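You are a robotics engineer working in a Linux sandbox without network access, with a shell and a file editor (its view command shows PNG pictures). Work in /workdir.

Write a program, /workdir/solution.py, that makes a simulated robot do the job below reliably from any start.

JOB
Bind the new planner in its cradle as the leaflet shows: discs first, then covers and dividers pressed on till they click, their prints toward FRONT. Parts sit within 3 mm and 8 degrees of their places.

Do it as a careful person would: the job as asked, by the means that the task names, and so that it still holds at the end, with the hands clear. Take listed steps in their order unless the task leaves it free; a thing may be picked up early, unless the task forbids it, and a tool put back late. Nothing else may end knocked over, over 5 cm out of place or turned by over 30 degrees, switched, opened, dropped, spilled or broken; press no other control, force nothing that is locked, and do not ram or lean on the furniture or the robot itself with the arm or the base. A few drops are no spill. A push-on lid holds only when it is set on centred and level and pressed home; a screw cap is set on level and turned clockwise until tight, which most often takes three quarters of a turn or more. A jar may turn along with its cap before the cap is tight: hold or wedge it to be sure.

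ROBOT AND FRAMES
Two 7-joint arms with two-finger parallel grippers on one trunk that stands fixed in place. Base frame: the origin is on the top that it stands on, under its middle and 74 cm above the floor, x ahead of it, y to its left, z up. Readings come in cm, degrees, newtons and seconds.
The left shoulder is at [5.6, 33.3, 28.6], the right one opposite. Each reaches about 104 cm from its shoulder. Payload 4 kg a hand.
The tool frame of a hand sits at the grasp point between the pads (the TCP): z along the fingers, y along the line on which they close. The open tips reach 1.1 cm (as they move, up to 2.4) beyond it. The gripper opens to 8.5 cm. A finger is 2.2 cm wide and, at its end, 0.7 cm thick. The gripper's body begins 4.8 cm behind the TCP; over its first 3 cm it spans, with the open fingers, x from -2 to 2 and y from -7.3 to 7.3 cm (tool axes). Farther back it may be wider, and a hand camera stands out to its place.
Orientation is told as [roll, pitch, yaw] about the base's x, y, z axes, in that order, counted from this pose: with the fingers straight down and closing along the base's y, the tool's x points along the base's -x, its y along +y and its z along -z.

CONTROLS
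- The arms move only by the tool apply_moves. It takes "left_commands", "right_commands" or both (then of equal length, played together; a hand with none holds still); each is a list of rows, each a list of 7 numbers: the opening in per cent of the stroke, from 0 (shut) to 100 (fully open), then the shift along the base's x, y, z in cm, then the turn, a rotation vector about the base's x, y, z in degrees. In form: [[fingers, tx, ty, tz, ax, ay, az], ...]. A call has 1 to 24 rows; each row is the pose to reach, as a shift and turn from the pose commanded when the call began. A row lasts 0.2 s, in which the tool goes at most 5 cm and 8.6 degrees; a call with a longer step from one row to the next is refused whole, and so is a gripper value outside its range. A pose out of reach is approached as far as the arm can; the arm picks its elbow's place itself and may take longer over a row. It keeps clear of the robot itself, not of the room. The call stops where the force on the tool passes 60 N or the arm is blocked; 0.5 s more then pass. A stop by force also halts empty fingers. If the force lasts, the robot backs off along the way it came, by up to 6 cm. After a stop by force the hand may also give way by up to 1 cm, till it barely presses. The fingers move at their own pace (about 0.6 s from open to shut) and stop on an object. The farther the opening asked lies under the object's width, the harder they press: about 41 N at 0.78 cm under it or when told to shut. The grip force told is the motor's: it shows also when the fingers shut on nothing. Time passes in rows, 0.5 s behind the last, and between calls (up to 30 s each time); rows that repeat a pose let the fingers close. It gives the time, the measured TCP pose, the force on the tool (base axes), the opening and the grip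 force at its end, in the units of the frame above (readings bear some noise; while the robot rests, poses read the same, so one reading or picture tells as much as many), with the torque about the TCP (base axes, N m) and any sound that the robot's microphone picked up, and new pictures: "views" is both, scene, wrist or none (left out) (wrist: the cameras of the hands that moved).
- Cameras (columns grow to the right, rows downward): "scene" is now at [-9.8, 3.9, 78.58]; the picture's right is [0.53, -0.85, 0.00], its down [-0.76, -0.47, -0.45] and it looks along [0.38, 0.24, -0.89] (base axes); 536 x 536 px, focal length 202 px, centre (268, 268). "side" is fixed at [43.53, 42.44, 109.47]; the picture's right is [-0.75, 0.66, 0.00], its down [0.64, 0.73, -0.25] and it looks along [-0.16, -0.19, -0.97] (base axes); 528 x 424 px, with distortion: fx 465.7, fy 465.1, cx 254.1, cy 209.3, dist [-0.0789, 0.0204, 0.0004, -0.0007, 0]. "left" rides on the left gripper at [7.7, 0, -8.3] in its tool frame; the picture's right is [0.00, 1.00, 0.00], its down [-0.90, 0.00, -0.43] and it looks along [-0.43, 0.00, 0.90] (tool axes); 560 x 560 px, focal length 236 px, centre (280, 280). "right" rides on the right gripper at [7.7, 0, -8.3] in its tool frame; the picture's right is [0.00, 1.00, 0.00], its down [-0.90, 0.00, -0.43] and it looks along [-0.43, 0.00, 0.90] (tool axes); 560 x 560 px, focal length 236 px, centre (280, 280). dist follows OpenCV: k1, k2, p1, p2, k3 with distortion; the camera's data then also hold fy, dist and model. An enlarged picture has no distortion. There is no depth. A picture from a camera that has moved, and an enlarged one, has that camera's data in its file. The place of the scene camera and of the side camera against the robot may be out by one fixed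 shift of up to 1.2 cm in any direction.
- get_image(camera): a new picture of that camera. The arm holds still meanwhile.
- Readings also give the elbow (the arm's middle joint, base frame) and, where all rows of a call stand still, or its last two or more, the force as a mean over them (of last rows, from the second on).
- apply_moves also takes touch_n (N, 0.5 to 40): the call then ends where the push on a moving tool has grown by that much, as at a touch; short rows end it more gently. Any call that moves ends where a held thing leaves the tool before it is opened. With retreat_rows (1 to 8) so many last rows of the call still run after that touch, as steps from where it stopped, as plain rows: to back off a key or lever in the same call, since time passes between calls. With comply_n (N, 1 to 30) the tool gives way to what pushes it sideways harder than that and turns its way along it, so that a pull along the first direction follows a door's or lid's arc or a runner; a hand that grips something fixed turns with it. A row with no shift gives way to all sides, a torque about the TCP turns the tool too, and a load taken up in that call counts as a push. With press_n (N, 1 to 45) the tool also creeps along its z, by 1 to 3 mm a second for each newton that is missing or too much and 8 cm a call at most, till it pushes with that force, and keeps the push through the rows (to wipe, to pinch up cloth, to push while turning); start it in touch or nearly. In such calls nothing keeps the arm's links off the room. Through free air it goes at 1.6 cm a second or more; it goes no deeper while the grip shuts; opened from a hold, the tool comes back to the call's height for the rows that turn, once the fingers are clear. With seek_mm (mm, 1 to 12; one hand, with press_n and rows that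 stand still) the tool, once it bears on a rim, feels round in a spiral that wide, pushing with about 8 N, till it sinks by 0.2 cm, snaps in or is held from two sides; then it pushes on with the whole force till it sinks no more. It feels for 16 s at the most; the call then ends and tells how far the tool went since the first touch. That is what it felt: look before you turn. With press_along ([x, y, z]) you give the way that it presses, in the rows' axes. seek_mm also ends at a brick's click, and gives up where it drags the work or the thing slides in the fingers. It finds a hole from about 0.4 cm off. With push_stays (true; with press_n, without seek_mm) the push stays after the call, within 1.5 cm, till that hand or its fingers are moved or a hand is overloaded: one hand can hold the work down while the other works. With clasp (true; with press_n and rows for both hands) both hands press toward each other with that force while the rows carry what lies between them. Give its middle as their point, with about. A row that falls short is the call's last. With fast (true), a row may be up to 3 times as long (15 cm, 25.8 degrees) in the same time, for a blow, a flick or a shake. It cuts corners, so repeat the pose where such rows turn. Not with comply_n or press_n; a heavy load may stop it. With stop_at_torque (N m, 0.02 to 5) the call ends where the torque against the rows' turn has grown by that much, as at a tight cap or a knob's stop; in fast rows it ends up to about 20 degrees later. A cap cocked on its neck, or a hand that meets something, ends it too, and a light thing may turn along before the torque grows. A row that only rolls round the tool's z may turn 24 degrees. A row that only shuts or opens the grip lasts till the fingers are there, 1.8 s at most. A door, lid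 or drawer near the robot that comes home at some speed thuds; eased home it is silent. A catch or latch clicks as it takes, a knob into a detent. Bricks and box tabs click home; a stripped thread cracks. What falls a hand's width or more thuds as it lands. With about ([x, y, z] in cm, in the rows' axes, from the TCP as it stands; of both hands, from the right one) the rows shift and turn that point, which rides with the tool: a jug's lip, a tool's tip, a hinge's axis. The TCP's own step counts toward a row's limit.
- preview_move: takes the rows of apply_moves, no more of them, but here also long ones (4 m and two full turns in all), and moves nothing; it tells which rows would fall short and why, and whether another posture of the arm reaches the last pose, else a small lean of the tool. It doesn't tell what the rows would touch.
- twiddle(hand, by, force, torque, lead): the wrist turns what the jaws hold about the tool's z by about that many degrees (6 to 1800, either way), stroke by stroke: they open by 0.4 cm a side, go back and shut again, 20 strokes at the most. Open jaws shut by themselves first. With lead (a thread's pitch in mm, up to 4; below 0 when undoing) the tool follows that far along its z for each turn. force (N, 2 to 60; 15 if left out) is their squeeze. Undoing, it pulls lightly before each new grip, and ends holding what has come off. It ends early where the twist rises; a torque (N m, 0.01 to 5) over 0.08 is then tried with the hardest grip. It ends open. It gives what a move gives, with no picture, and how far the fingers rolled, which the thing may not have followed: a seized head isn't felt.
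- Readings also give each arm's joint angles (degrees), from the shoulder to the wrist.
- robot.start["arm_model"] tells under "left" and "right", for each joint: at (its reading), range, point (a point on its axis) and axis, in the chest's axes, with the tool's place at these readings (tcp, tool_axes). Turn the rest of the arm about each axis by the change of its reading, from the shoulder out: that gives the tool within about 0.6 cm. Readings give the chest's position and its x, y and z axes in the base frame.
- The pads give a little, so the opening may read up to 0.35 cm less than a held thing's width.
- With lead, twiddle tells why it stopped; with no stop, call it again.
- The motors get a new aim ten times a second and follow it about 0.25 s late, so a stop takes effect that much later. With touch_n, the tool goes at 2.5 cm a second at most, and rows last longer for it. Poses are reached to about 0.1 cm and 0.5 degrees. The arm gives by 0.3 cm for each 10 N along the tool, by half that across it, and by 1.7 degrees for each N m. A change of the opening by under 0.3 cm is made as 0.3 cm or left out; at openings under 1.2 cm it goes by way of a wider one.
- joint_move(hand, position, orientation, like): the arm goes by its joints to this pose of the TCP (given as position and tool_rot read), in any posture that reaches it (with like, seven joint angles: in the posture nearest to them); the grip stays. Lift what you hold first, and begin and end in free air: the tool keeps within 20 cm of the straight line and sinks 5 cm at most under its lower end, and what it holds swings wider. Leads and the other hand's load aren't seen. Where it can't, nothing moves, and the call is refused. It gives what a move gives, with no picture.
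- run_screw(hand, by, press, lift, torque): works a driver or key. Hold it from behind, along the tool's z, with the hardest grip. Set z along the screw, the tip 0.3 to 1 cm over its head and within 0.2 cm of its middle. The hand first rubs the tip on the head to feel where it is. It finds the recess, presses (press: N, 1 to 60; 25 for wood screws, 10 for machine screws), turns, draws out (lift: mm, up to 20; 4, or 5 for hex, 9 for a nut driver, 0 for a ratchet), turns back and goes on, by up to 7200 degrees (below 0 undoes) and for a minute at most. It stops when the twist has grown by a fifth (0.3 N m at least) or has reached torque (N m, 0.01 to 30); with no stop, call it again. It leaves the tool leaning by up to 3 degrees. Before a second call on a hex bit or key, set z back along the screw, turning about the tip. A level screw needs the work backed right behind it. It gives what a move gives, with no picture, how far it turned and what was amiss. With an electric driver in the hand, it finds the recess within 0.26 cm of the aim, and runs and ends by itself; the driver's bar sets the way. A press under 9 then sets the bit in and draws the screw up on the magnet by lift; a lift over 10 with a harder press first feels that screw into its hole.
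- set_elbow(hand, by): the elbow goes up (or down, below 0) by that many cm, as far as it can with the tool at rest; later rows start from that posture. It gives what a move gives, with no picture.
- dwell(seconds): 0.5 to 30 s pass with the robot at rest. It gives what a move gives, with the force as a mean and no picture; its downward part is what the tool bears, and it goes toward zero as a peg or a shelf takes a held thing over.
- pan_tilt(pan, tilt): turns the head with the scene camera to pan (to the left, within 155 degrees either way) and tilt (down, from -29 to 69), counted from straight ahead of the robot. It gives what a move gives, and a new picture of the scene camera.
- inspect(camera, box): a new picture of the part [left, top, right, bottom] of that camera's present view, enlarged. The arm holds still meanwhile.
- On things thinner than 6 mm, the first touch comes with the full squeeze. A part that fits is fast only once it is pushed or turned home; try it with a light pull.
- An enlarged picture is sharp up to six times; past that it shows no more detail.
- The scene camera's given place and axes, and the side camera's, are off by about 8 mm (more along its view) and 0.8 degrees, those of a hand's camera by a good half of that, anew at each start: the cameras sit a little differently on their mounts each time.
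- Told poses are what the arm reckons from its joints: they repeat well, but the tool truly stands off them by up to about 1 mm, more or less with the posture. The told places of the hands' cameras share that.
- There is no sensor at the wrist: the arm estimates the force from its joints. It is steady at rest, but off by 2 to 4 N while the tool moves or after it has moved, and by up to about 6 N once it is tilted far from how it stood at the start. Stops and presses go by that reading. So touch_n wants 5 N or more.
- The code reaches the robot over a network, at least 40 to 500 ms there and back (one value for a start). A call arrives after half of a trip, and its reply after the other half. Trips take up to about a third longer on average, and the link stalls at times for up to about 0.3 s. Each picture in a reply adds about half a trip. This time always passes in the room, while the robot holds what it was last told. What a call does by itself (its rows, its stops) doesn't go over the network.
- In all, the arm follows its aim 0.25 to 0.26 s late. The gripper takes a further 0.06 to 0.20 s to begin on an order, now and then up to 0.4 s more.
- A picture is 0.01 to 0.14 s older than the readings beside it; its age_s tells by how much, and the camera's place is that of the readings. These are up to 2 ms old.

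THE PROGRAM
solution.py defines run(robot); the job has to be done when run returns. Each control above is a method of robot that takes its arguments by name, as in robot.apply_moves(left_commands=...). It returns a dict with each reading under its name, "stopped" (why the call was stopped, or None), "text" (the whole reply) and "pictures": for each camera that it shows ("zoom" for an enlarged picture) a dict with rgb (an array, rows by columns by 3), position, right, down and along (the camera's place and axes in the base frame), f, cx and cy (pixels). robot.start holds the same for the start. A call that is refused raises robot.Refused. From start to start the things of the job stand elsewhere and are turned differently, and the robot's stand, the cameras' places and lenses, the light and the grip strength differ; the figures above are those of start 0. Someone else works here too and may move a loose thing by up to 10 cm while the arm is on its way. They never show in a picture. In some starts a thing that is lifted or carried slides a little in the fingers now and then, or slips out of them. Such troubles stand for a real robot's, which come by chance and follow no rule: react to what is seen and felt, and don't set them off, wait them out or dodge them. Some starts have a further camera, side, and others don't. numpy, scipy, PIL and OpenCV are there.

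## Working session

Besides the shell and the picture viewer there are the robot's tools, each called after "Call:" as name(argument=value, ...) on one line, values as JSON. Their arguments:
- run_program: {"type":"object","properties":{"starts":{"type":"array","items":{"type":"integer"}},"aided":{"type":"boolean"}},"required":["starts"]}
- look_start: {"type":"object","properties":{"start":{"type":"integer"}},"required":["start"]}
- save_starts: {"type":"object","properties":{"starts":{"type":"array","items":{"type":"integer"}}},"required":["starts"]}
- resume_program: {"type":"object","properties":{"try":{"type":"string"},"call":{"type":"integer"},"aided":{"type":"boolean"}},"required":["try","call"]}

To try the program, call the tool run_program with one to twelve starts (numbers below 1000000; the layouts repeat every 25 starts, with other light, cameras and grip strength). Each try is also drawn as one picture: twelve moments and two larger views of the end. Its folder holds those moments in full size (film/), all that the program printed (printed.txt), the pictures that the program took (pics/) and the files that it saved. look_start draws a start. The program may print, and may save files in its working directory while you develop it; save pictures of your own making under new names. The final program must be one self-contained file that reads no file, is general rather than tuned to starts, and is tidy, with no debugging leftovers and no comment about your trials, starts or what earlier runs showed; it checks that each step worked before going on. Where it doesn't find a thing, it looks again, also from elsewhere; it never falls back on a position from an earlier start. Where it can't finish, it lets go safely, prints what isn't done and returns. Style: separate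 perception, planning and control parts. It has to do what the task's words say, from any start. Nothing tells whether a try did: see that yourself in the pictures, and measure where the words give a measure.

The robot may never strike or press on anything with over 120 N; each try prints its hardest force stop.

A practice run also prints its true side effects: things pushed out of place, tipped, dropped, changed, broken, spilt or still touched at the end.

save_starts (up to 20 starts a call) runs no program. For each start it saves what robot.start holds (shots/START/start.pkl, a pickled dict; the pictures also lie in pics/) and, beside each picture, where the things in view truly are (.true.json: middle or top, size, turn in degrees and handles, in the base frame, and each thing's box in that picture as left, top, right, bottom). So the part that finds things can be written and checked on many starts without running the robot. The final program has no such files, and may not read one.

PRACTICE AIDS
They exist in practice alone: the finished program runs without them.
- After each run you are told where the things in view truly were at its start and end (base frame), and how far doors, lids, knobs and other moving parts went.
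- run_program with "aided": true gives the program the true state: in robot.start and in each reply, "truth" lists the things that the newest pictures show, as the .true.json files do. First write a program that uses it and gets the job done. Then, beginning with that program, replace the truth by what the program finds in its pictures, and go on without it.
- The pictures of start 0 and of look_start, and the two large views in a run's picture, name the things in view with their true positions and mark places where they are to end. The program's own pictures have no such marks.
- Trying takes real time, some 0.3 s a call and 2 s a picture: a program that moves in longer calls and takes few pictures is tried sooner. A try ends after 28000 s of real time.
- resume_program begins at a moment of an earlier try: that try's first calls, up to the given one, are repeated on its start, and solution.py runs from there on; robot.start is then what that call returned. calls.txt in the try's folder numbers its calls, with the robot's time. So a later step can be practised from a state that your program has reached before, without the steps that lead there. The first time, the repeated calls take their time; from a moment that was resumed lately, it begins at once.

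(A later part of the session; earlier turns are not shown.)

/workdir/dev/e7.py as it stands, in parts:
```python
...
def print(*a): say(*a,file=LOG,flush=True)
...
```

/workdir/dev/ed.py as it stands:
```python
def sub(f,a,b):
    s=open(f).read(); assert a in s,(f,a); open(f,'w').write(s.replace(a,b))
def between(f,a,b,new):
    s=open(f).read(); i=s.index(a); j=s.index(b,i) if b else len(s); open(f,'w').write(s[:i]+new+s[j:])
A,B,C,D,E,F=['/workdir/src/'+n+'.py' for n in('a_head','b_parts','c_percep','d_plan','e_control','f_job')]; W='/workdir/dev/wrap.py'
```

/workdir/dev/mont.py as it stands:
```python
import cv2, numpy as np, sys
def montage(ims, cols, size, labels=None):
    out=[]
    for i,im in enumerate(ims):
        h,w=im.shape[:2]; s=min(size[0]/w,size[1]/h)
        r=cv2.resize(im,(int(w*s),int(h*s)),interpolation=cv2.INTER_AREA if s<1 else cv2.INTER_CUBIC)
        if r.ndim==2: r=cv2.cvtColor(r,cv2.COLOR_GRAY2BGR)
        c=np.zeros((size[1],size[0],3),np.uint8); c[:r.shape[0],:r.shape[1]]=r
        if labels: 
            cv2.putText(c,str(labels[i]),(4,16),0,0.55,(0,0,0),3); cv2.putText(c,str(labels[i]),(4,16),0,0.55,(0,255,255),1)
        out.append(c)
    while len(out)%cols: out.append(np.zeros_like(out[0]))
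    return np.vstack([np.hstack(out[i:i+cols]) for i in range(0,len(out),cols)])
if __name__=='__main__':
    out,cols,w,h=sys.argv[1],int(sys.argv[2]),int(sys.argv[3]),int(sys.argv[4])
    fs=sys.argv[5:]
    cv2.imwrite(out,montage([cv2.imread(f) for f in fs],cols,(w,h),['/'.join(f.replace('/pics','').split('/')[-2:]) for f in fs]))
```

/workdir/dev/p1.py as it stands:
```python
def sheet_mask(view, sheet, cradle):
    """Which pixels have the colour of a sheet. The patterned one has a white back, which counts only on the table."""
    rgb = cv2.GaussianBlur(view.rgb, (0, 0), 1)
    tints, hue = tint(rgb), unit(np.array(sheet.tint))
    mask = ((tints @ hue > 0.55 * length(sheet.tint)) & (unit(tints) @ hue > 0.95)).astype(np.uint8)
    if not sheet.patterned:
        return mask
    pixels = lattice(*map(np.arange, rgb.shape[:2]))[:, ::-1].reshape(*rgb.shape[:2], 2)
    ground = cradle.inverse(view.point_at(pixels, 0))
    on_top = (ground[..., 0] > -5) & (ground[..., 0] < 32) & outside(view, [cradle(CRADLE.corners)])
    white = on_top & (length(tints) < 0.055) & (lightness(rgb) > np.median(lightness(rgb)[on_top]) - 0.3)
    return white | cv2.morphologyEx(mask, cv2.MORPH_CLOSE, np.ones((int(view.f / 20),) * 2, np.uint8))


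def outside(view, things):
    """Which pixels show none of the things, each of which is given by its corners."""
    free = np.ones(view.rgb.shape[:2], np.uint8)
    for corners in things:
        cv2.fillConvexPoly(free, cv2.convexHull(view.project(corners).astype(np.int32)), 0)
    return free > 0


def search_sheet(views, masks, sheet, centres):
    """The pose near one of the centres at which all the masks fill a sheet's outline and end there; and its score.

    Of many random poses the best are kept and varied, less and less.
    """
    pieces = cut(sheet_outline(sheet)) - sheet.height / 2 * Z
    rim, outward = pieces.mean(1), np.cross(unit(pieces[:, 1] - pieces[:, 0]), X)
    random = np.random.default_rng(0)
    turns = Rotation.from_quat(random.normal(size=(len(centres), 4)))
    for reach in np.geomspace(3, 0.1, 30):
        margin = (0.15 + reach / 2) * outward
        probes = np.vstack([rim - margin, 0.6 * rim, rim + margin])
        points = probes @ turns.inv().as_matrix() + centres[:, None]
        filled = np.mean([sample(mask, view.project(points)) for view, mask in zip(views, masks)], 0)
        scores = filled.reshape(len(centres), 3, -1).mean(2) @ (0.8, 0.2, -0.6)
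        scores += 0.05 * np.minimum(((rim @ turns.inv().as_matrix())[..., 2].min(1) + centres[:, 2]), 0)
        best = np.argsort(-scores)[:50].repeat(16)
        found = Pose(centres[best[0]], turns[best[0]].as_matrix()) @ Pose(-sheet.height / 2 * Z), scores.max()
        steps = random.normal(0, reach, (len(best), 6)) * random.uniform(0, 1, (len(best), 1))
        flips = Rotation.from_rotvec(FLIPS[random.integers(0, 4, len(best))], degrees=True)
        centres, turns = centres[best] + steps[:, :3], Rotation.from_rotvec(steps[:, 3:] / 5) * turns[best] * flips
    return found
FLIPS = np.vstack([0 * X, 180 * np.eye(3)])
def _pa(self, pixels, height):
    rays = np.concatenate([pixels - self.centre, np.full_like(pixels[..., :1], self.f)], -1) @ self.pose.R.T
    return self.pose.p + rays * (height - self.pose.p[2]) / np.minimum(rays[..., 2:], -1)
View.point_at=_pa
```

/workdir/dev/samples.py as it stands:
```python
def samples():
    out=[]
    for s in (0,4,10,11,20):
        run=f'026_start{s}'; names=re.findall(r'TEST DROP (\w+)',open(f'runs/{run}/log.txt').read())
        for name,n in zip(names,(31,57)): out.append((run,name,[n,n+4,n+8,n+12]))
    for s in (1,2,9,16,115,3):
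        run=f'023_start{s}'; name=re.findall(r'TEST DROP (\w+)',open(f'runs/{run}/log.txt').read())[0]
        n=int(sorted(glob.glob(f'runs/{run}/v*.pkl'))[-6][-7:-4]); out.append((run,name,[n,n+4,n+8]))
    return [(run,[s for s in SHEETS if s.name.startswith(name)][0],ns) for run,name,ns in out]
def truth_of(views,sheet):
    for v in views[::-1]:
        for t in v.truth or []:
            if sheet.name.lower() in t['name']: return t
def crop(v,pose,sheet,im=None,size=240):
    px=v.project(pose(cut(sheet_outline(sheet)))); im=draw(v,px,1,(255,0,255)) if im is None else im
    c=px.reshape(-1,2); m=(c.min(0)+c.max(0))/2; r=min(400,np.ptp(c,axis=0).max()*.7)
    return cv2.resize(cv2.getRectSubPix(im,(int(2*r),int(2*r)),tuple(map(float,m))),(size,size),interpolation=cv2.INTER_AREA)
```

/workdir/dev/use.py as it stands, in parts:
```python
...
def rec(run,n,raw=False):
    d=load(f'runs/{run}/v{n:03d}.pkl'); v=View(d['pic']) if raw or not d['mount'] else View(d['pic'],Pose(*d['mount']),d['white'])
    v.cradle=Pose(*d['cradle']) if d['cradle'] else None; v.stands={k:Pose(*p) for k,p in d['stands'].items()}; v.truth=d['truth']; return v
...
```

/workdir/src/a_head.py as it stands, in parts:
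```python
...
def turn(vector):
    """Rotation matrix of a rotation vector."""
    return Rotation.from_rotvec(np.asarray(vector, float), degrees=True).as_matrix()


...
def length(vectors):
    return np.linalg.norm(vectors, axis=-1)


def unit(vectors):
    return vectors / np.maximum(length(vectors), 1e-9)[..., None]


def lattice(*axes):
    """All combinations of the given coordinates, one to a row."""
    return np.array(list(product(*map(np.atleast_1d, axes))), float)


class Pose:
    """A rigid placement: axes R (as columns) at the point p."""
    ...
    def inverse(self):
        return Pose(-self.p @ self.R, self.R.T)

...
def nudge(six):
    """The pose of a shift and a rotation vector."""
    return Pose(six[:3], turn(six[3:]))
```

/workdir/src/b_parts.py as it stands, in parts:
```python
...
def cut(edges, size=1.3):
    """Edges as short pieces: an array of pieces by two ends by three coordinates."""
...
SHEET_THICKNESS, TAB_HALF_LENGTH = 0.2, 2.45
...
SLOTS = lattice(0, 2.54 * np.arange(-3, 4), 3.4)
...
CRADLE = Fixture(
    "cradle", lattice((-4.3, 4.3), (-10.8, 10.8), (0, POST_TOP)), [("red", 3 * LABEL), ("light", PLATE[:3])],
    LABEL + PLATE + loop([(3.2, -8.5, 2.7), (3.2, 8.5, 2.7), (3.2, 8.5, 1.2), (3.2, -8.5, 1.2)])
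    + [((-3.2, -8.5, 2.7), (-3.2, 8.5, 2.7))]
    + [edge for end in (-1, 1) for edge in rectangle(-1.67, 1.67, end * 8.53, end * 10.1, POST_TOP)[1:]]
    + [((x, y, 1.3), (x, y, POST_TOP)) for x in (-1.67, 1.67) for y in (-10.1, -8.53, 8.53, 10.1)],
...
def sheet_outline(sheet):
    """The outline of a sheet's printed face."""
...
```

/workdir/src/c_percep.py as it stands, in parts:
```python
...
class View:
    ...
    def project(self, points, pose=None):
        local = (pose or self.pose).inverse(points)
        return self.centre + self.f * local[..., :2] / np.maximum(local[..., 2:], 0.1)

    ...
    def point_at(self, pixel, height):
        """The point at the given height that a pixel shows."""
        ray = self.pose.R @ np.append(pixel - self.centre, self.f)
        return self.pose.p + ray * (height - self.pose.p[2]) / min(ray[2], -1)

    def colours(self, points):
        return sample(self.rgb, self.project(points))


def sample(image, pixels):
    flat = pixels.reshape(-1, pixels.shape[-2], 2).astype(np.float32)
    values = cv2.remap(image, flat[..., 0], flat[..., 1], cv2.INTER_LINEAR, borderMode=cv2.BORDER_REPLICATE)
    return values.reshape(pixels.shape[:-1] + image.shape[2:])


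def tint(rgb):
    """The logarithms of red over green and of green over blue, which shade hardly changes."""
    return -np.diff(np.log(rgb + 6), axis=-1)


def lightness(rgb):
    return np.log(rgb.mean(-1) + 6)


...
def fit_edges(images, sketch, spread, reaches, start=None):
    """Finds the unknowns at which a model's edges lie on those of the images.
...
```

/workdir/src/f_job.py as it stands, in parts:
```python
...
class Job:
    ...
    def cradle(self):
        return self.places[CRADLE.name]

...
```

View /tmp/a.png

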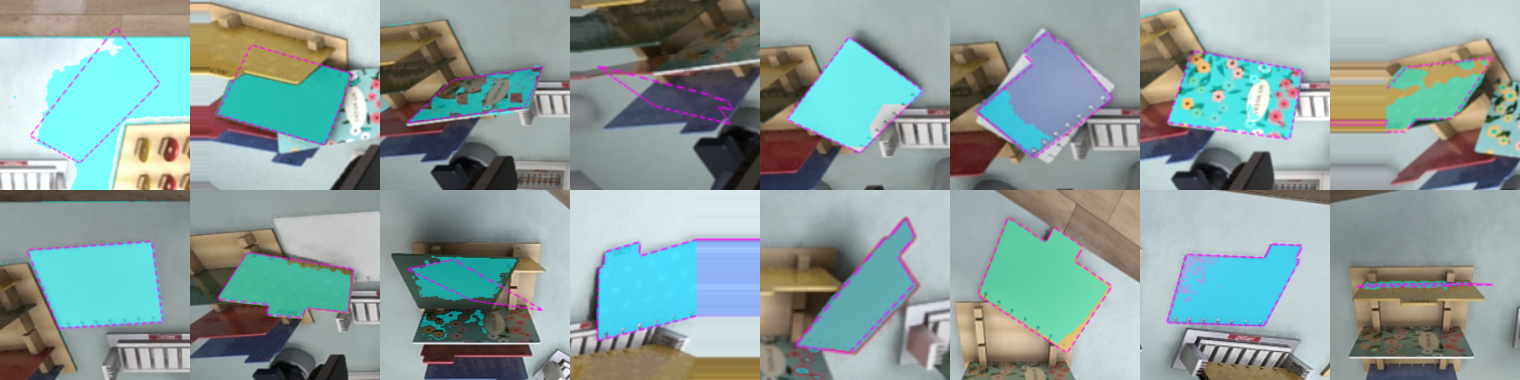

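```bash
cd /workdir && python3 - <<'EOF'
exec(open('dev/ed.py').read())
between('dev/p1.py','def sheet_mask','def outside','''def hue_mask(view, sheet):
    """Which pixels have the hue of a sheet's face."""
    tints, hue = tint(cv2.GaussianBlur(view.rgb, (0, 0), 1)), unit(np.array(sheet.tint))
    mask = (tints @ hue > 0.1 + 0.3 * length(sheet.tint)) & (unit(tints) @ hue > 0.93)
    return cv2.morphologyEx(mask.astype(np.uint8), cv2.MORPH_CLOSE, np.ones((9, 9), np.uint8))


def white_mask(view, cradle):
    """Which pixels on the table are whiter than it is, as the back of the patterned cover is."""
    rgb = cv2.GaussianBlur(view.rgb, (0, 0), 1.5)
    ground = cradle.inverse(view.point_at(np.indices(view.size).T, 0))
    table = (ground[..., 0] > -5) & (ground[..., 0] < 32) & outside(view, [cradle(CRADLE.corners)])
    usual = np.median(rgb[table], 0)
    return table & (length(tint(rgb)) < 0.6 * length(tint(usual))) & (lightness(rgb) > lightness(usual) - 0.3)


def learned_mask(view, corners):
    """How much each pixel's colour belongs to the thing with these corners rather than to what is round it."""
    rgb = cv2.GaussianBlur(view.rgb, (0, 0), 1)
    kinds = np.round(np.dstack([8 * np.arcsinh(5 * tint(rgb)), 4 * lightness(rgb)])).astype(int) % 64 @ (1, 64, 4096)
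    inside = np.bincount(kinds.ravel(), ~outside(view, [corners]).ravel())
    return (inside / (np.bincount(kinds.ravel()) + 1))[kinds]


''')
between('dev/p1.py','def search_sheet','FLIPS = ','''def search_sheet(views, masks, sheet, centres):
    """The pose near one of the centres at which all the masks fill a sheet's outline and end there; and its score.

    Of many random poses the best are kept and varied, less and less.
    """
    masks = [np.pad(mask[1:-1, 1:-1].astype(np.float32), 1) for mask in masks]
    pieces = cut(sheet_outline(sheet)) - sheet.height / 2 * Z
    rim, outward = pieces.mean(1), np.cross(unit(pieces[:, 1] - pieces[:, 0]), X)
    random = np.random.default_rng(0)
    turns = Rotation.from_quat(random.normal(size=(len(centres), 4)))
    for reach in np.geomspace(3, 0.1, 30):
        margin = (0.15 + reach / 2) * outward
        probes = np.stack([rim - margin, 0.6 * rim, rim + margin, rim])[:, None] @ turns.inv().as_matrix()
        probes += centres[:, None]
        filled = np.mean([sample(mask, view.project(probes[:3])) for view, mask in zip(views, masks)], (0, 3))
        scores = (0.8, 0.2, -0.7) @ filled + 0.05 * np.minimum(probes[3, ..., 2].min(1), 0)
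        best = np.argsort(-scores)[:50].repeat(16)
        found = Pose(centres[best[0]], turns[best[0]].as_matrix()) @ Pose(-sheet.height / 2 * Z), scores.max()
        steps = random.normal(0, reach, (len(best), 6)) * random.uniform(0, 1, (len(best), 1))
        flips = Rotation.from_rotvec(FLIPS[random.integers(0, 4, len(best))], degrees=True)
        centres, turns = centres[best] + steps[:, :3], Rotation.from_rotvec(steps[:, 3:] / 5) * turns[best] * flips
    return found


def sheet_edges(views, sheet, pose):
    """The pose near the given one at which a sheet's outline lies on edges in all the views, and the share that does."""
    middle = Pose(sheet.height / 2 * Z)
    pieces = middle.inverse(cut(sheet_outline(sheet)))
    faces = [pieces * (np.sign(pose.inverse(view.pose.p)[0]), 1, 1) for view in views]

    def sketch(six):
        return [view.project((pose @ middle @ nudge(six))(face)) for view, face in zip(views, faces)]

    shift, share = fit_edges([view.rgb for view in views], sketch, (0.5, 0.5, 0.5, 3, 3, 3), (8, 6, 4, 3, 3))
    return pose @ middle @ nudge(shift) @ middle.inverse, share


def spot_sheet(views, sheet, cradle):
    """The rough pose of a sheet that lies or leans anyhow, or None."""
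    centres = cradle(lattice(np.arange(-8, 28, 1.2), np.arange(-15, 45, 1.2), np.arange(0, 13, 2)))
    masks = [[hue_mask(view, sheet) for view in views]]
    if sheet.patterned:
        masks.append([white_mask(view, cradle) for view in views])
    found = [search_sheet(views, mask, sheet, centres) for mask in masks for _ in range(1)]
    found = [(pose, score * sheet_edges(views, sheet, pose)[1]) for pose, score in found]
    print('   spot',[round(float(f[1]),2) for f in found],end=' ')
    pose, score = max(found, key=lambda fit: fit[1])
    return pose


def notch_contrast(view, pose):
    """How much the places of a sheet's notches differ from those beside them."""
    shades = lightness(view.colours(pose(SLOTS * (0, 1, 0) + lattice(0, (-0.6, 0, 0.6), 0.8)[:, None])))
    return np.median(np.abs(np.diff(shades, axis=0)).min(0))


def print_contrast(view, sheet, pose):
    """How much ink shows on a divider's tab or along the top of a cover."""
    half = TAB_HALF_LENGTH - 0.8 if sheet.tab is not None else 7
    patch = lattice(0, (sheet.tab or 0) + np.linspace(-half, half, 50), sheet.height - np.linspace(0.7, 1.5, 5))
    shades = lightness(view.colours(pose(patch)))
    return np.median(shades) - np.percentile(shades, 8)


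def fit_loose_sheet(views, sheet, pose):
    """The exact pose of a sheet that is about at the given one, but maybe the other way round; or None."""
    middle = Pose(sheet.height / 2 * Z)
    fits = []
    for _ in range(3):
        fits.append(sheet_edges(views, sheet, pose))
        masks = [learned_mask(view, fits[-1][0](sheet_outline(sheet))[:, 0]) for view in views]
        pose, sc = search_sheet(views, masks, sheet, np.tile(pose(middle.p), (3000, 1)))
    print('shares',[round(float(f[1]),2) for f in fits],end=' ')
    pose, share = max(fits, key=lambda fit: fit[1])
    view = max(views, key=lambda view: abs(unit(view.pose.p - pose(middle.p)) @ pose.R[:, 0]))
    for f in FLIPS:
        p = pose @ middle @ Pose(R=turn(f)) @ middle.inverse
        print('|',np.array([sheet_edges(views,sheet,p)[1],np.mean([notch_contrast(v,p) for v in views]),print_contrast(view,sheet,p)*np.sign(p.inverse(view.pose.p)[0])]),end='')
    print()
    return pose
''')
EOF
cat > /tmp/t.py <<'EOF'
exec(open('/workdir/dev/use.py').read()); exec(open('dev/p1.py').read()); exec(open('dev/samples.py').read())
ims=[];ms=[]
for run,sheet,ns in samples():
    V=[rec(run,n) for n in ns]; T=truth_of(V,sheet); t=time.time()
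    p=spot_sheet(V,sheet,V[0].cradle); V=[rec(run,n+1) for n in ns]; p=fit_loose_sheet(V,sheet,p)
    print(run,sheet.name[:5],p(sheet.height/2*Z)-T['centre'],'tilt',round(np.degrees(np.arccos(p.R[2,2]))),T['tilt'],round(time.time()-t,1))
    ims.append(crop(V[2],p,sheet,size=190))
cv2.imwrite('/tmp/a.png',np.vstack([np.hstack(ims[:8]),np.hstack(ims[8:])]))
EOF
python3 /tmp/t.py | sed -E 's/ +/ /g'
```

```text
 spot [0.18, 0.04] shares [0.81, 0.81, 0.81] | [0.81 0.04 0.15]| [0.81 0.02 0.27]| [ 0.81 0.02 -0.27]| [ 0.81 0.04 -0.15]
026_start0 flora [ 0.03 -0.03 0.03] tilt 19 19 2.7
 spot [0.43] shares [0.7, 0.71, 0.7] | [0.71 0.14 0.08]| [0.71 0.02 0.05]| [ 0.71 0.02 -0.05]| [ 0.71 0.14 -0.08]
026_start0 plain [-0.02 -0.02 0.07] tilt 49 49 2.1
 spot [0.28, 0.1] shares [0.85, 0.85, 0.85] | [ 0.85 0.01 -0.56]| [ 0.85 0.11 -0.15]| [0.85 0.11 0.15]| [0.85 0.01 0.56]
026_start4 flora [-0.04 -0.06 -0. ] tilt 175 5 2.6
 spot [0.09] shares [0.4, 0.51, 0.52] | [ 0.52 0.05 -0.6 ]| [ 0.4 0.01 -0.07]| [0.39 0.01 1.47]| [0.48 0.05 0.49]
026_start4 Decem [0.41 0.52 0.59] tilt 22 27 2.1
 spot [0.03, 0.35] shares [0.87, 0.86, 0.87] | [0.86 0. 0.16]| [0.87 1.06 0.07]| [ 0.86 1.06 -0.07]| [ 0.86 0. -0.16]
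026_start10 flora [ 0.09 -0.07 0.01] tilt 104 76 2.7
 spot [0.45] shares [0.86, 0.86, 0.86] | [ 0.86 0.06 -0.02]| [ 0.5 0.02 -0.02]| [0.51 0.02 0.03]| [0.76 0.06 0.13]
026_start10 Octob [ 0.07 0.02 -0.04] tilt 92 92 2.1
 spot [0.39, 0.03] shares [0.72, 0.72, 0.72] | [ 0.72 1.18 -0.05]| [ 0.72 0.01 -1.2 ]| [0.72 0.01 1.2 ]| [0.72 1.18 0.05]
026_start11 flora [ 0.11 -0.26 -0.13] tilt 38 37 2.7
 spot [0.5] shares [0.7, 0.7, 0.7] | [0.7 0.64 0.47]| [0.52 0.03 0.11]| [ 0.51 0.03 -0.11]| [ 0.7 0.64 -0.47]
026_start11 Novem [ 0.1 -0.18 -0.11] tilt 26 25 2.1
 spot [0.05, 0.43] shares [0.94, 0.94, 0.94] | [ 0.94 0. -0.19]| [ 0.94 0.57 -0.03]| [0.94 0.57 0.03]| [0.94 0. 0.19]
026_start20 flora [ 0.08 -0.12 0.09] tilt 90 90 2.7
 spot [0.52] shares [0.95, 0.83, 0.83] | [ 0.95 0.52 -0.76]| [ 0.62 0.05 -0.04]| [0.62 0.05 0.04]| [0.95 0.52 0.76]
026_start20 Novem [ 0.11 -0.11 -0.01] tilt 17 17 2.0
 spot [0.2] shares [0.49, 0.45, 0.49] | [0.49 0.01 0.26]| [0.5 0.04 0.04]| [ 0.5 0.04 -0.04]| [ 0.49 0.01 -0.26]
023_start1 plain [-0.76 -3.12 -1.46] tilt 84 85 1.7
 spot [0.67] shares [0.26, 0.27, 0.41] | [ 0.42 0.01 -0.03]| [ 0.39 0.01 -0.02]| [0.41 0.01 0.71]| [0.45 0.01 0.08]
023_start2 Octob [-3.45 1.98 7.1 ] tilt 58 103 1.7
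 spot [0.4] shares [0.71, 0.83, 0.83] | [ 0.83 0.03 -0.03]| [ 0.6 0.02 -0.1 ]| [0.59 0.02 0.22]| [0.74 0.03 0.23]
023_start9 Decem [0.22 0.21 0.16] tilt 90 90 1.8
 spot [0.81] shares [0.91, 0.91, 0.9] | [ 0.91 0.91 -0.02]| [ 0.61 0.02 -0.11]| [0.61 0.02 0.11]| [0.91 0.91 0.02]
023_start16 Novem [0.05 0.07 0.03] tilt 90 91 1.8
 spot [0.78] shares [0.63, 0.62, 0.64] | [0.65 0. 0.92]| [0.52 0.02 0.01]| [ 0.49 0.02 -0.01]| [ 0.59 0. -0.43]
023_start115 Octob [-1.83 -0.1 0.26] tilt 90 90 1.8
 spot [0.59] shares [0.92, 0.92, 0.92] | [ 0.92 0.28 -0.99]| [ 0.7 0.06 -0.11]| [0.7 0.06 0.11]| [0.92 0.28 0.99]
023_start3 Novem [-0.06 -0.03 0.03] tilt 1 1 1.8
```

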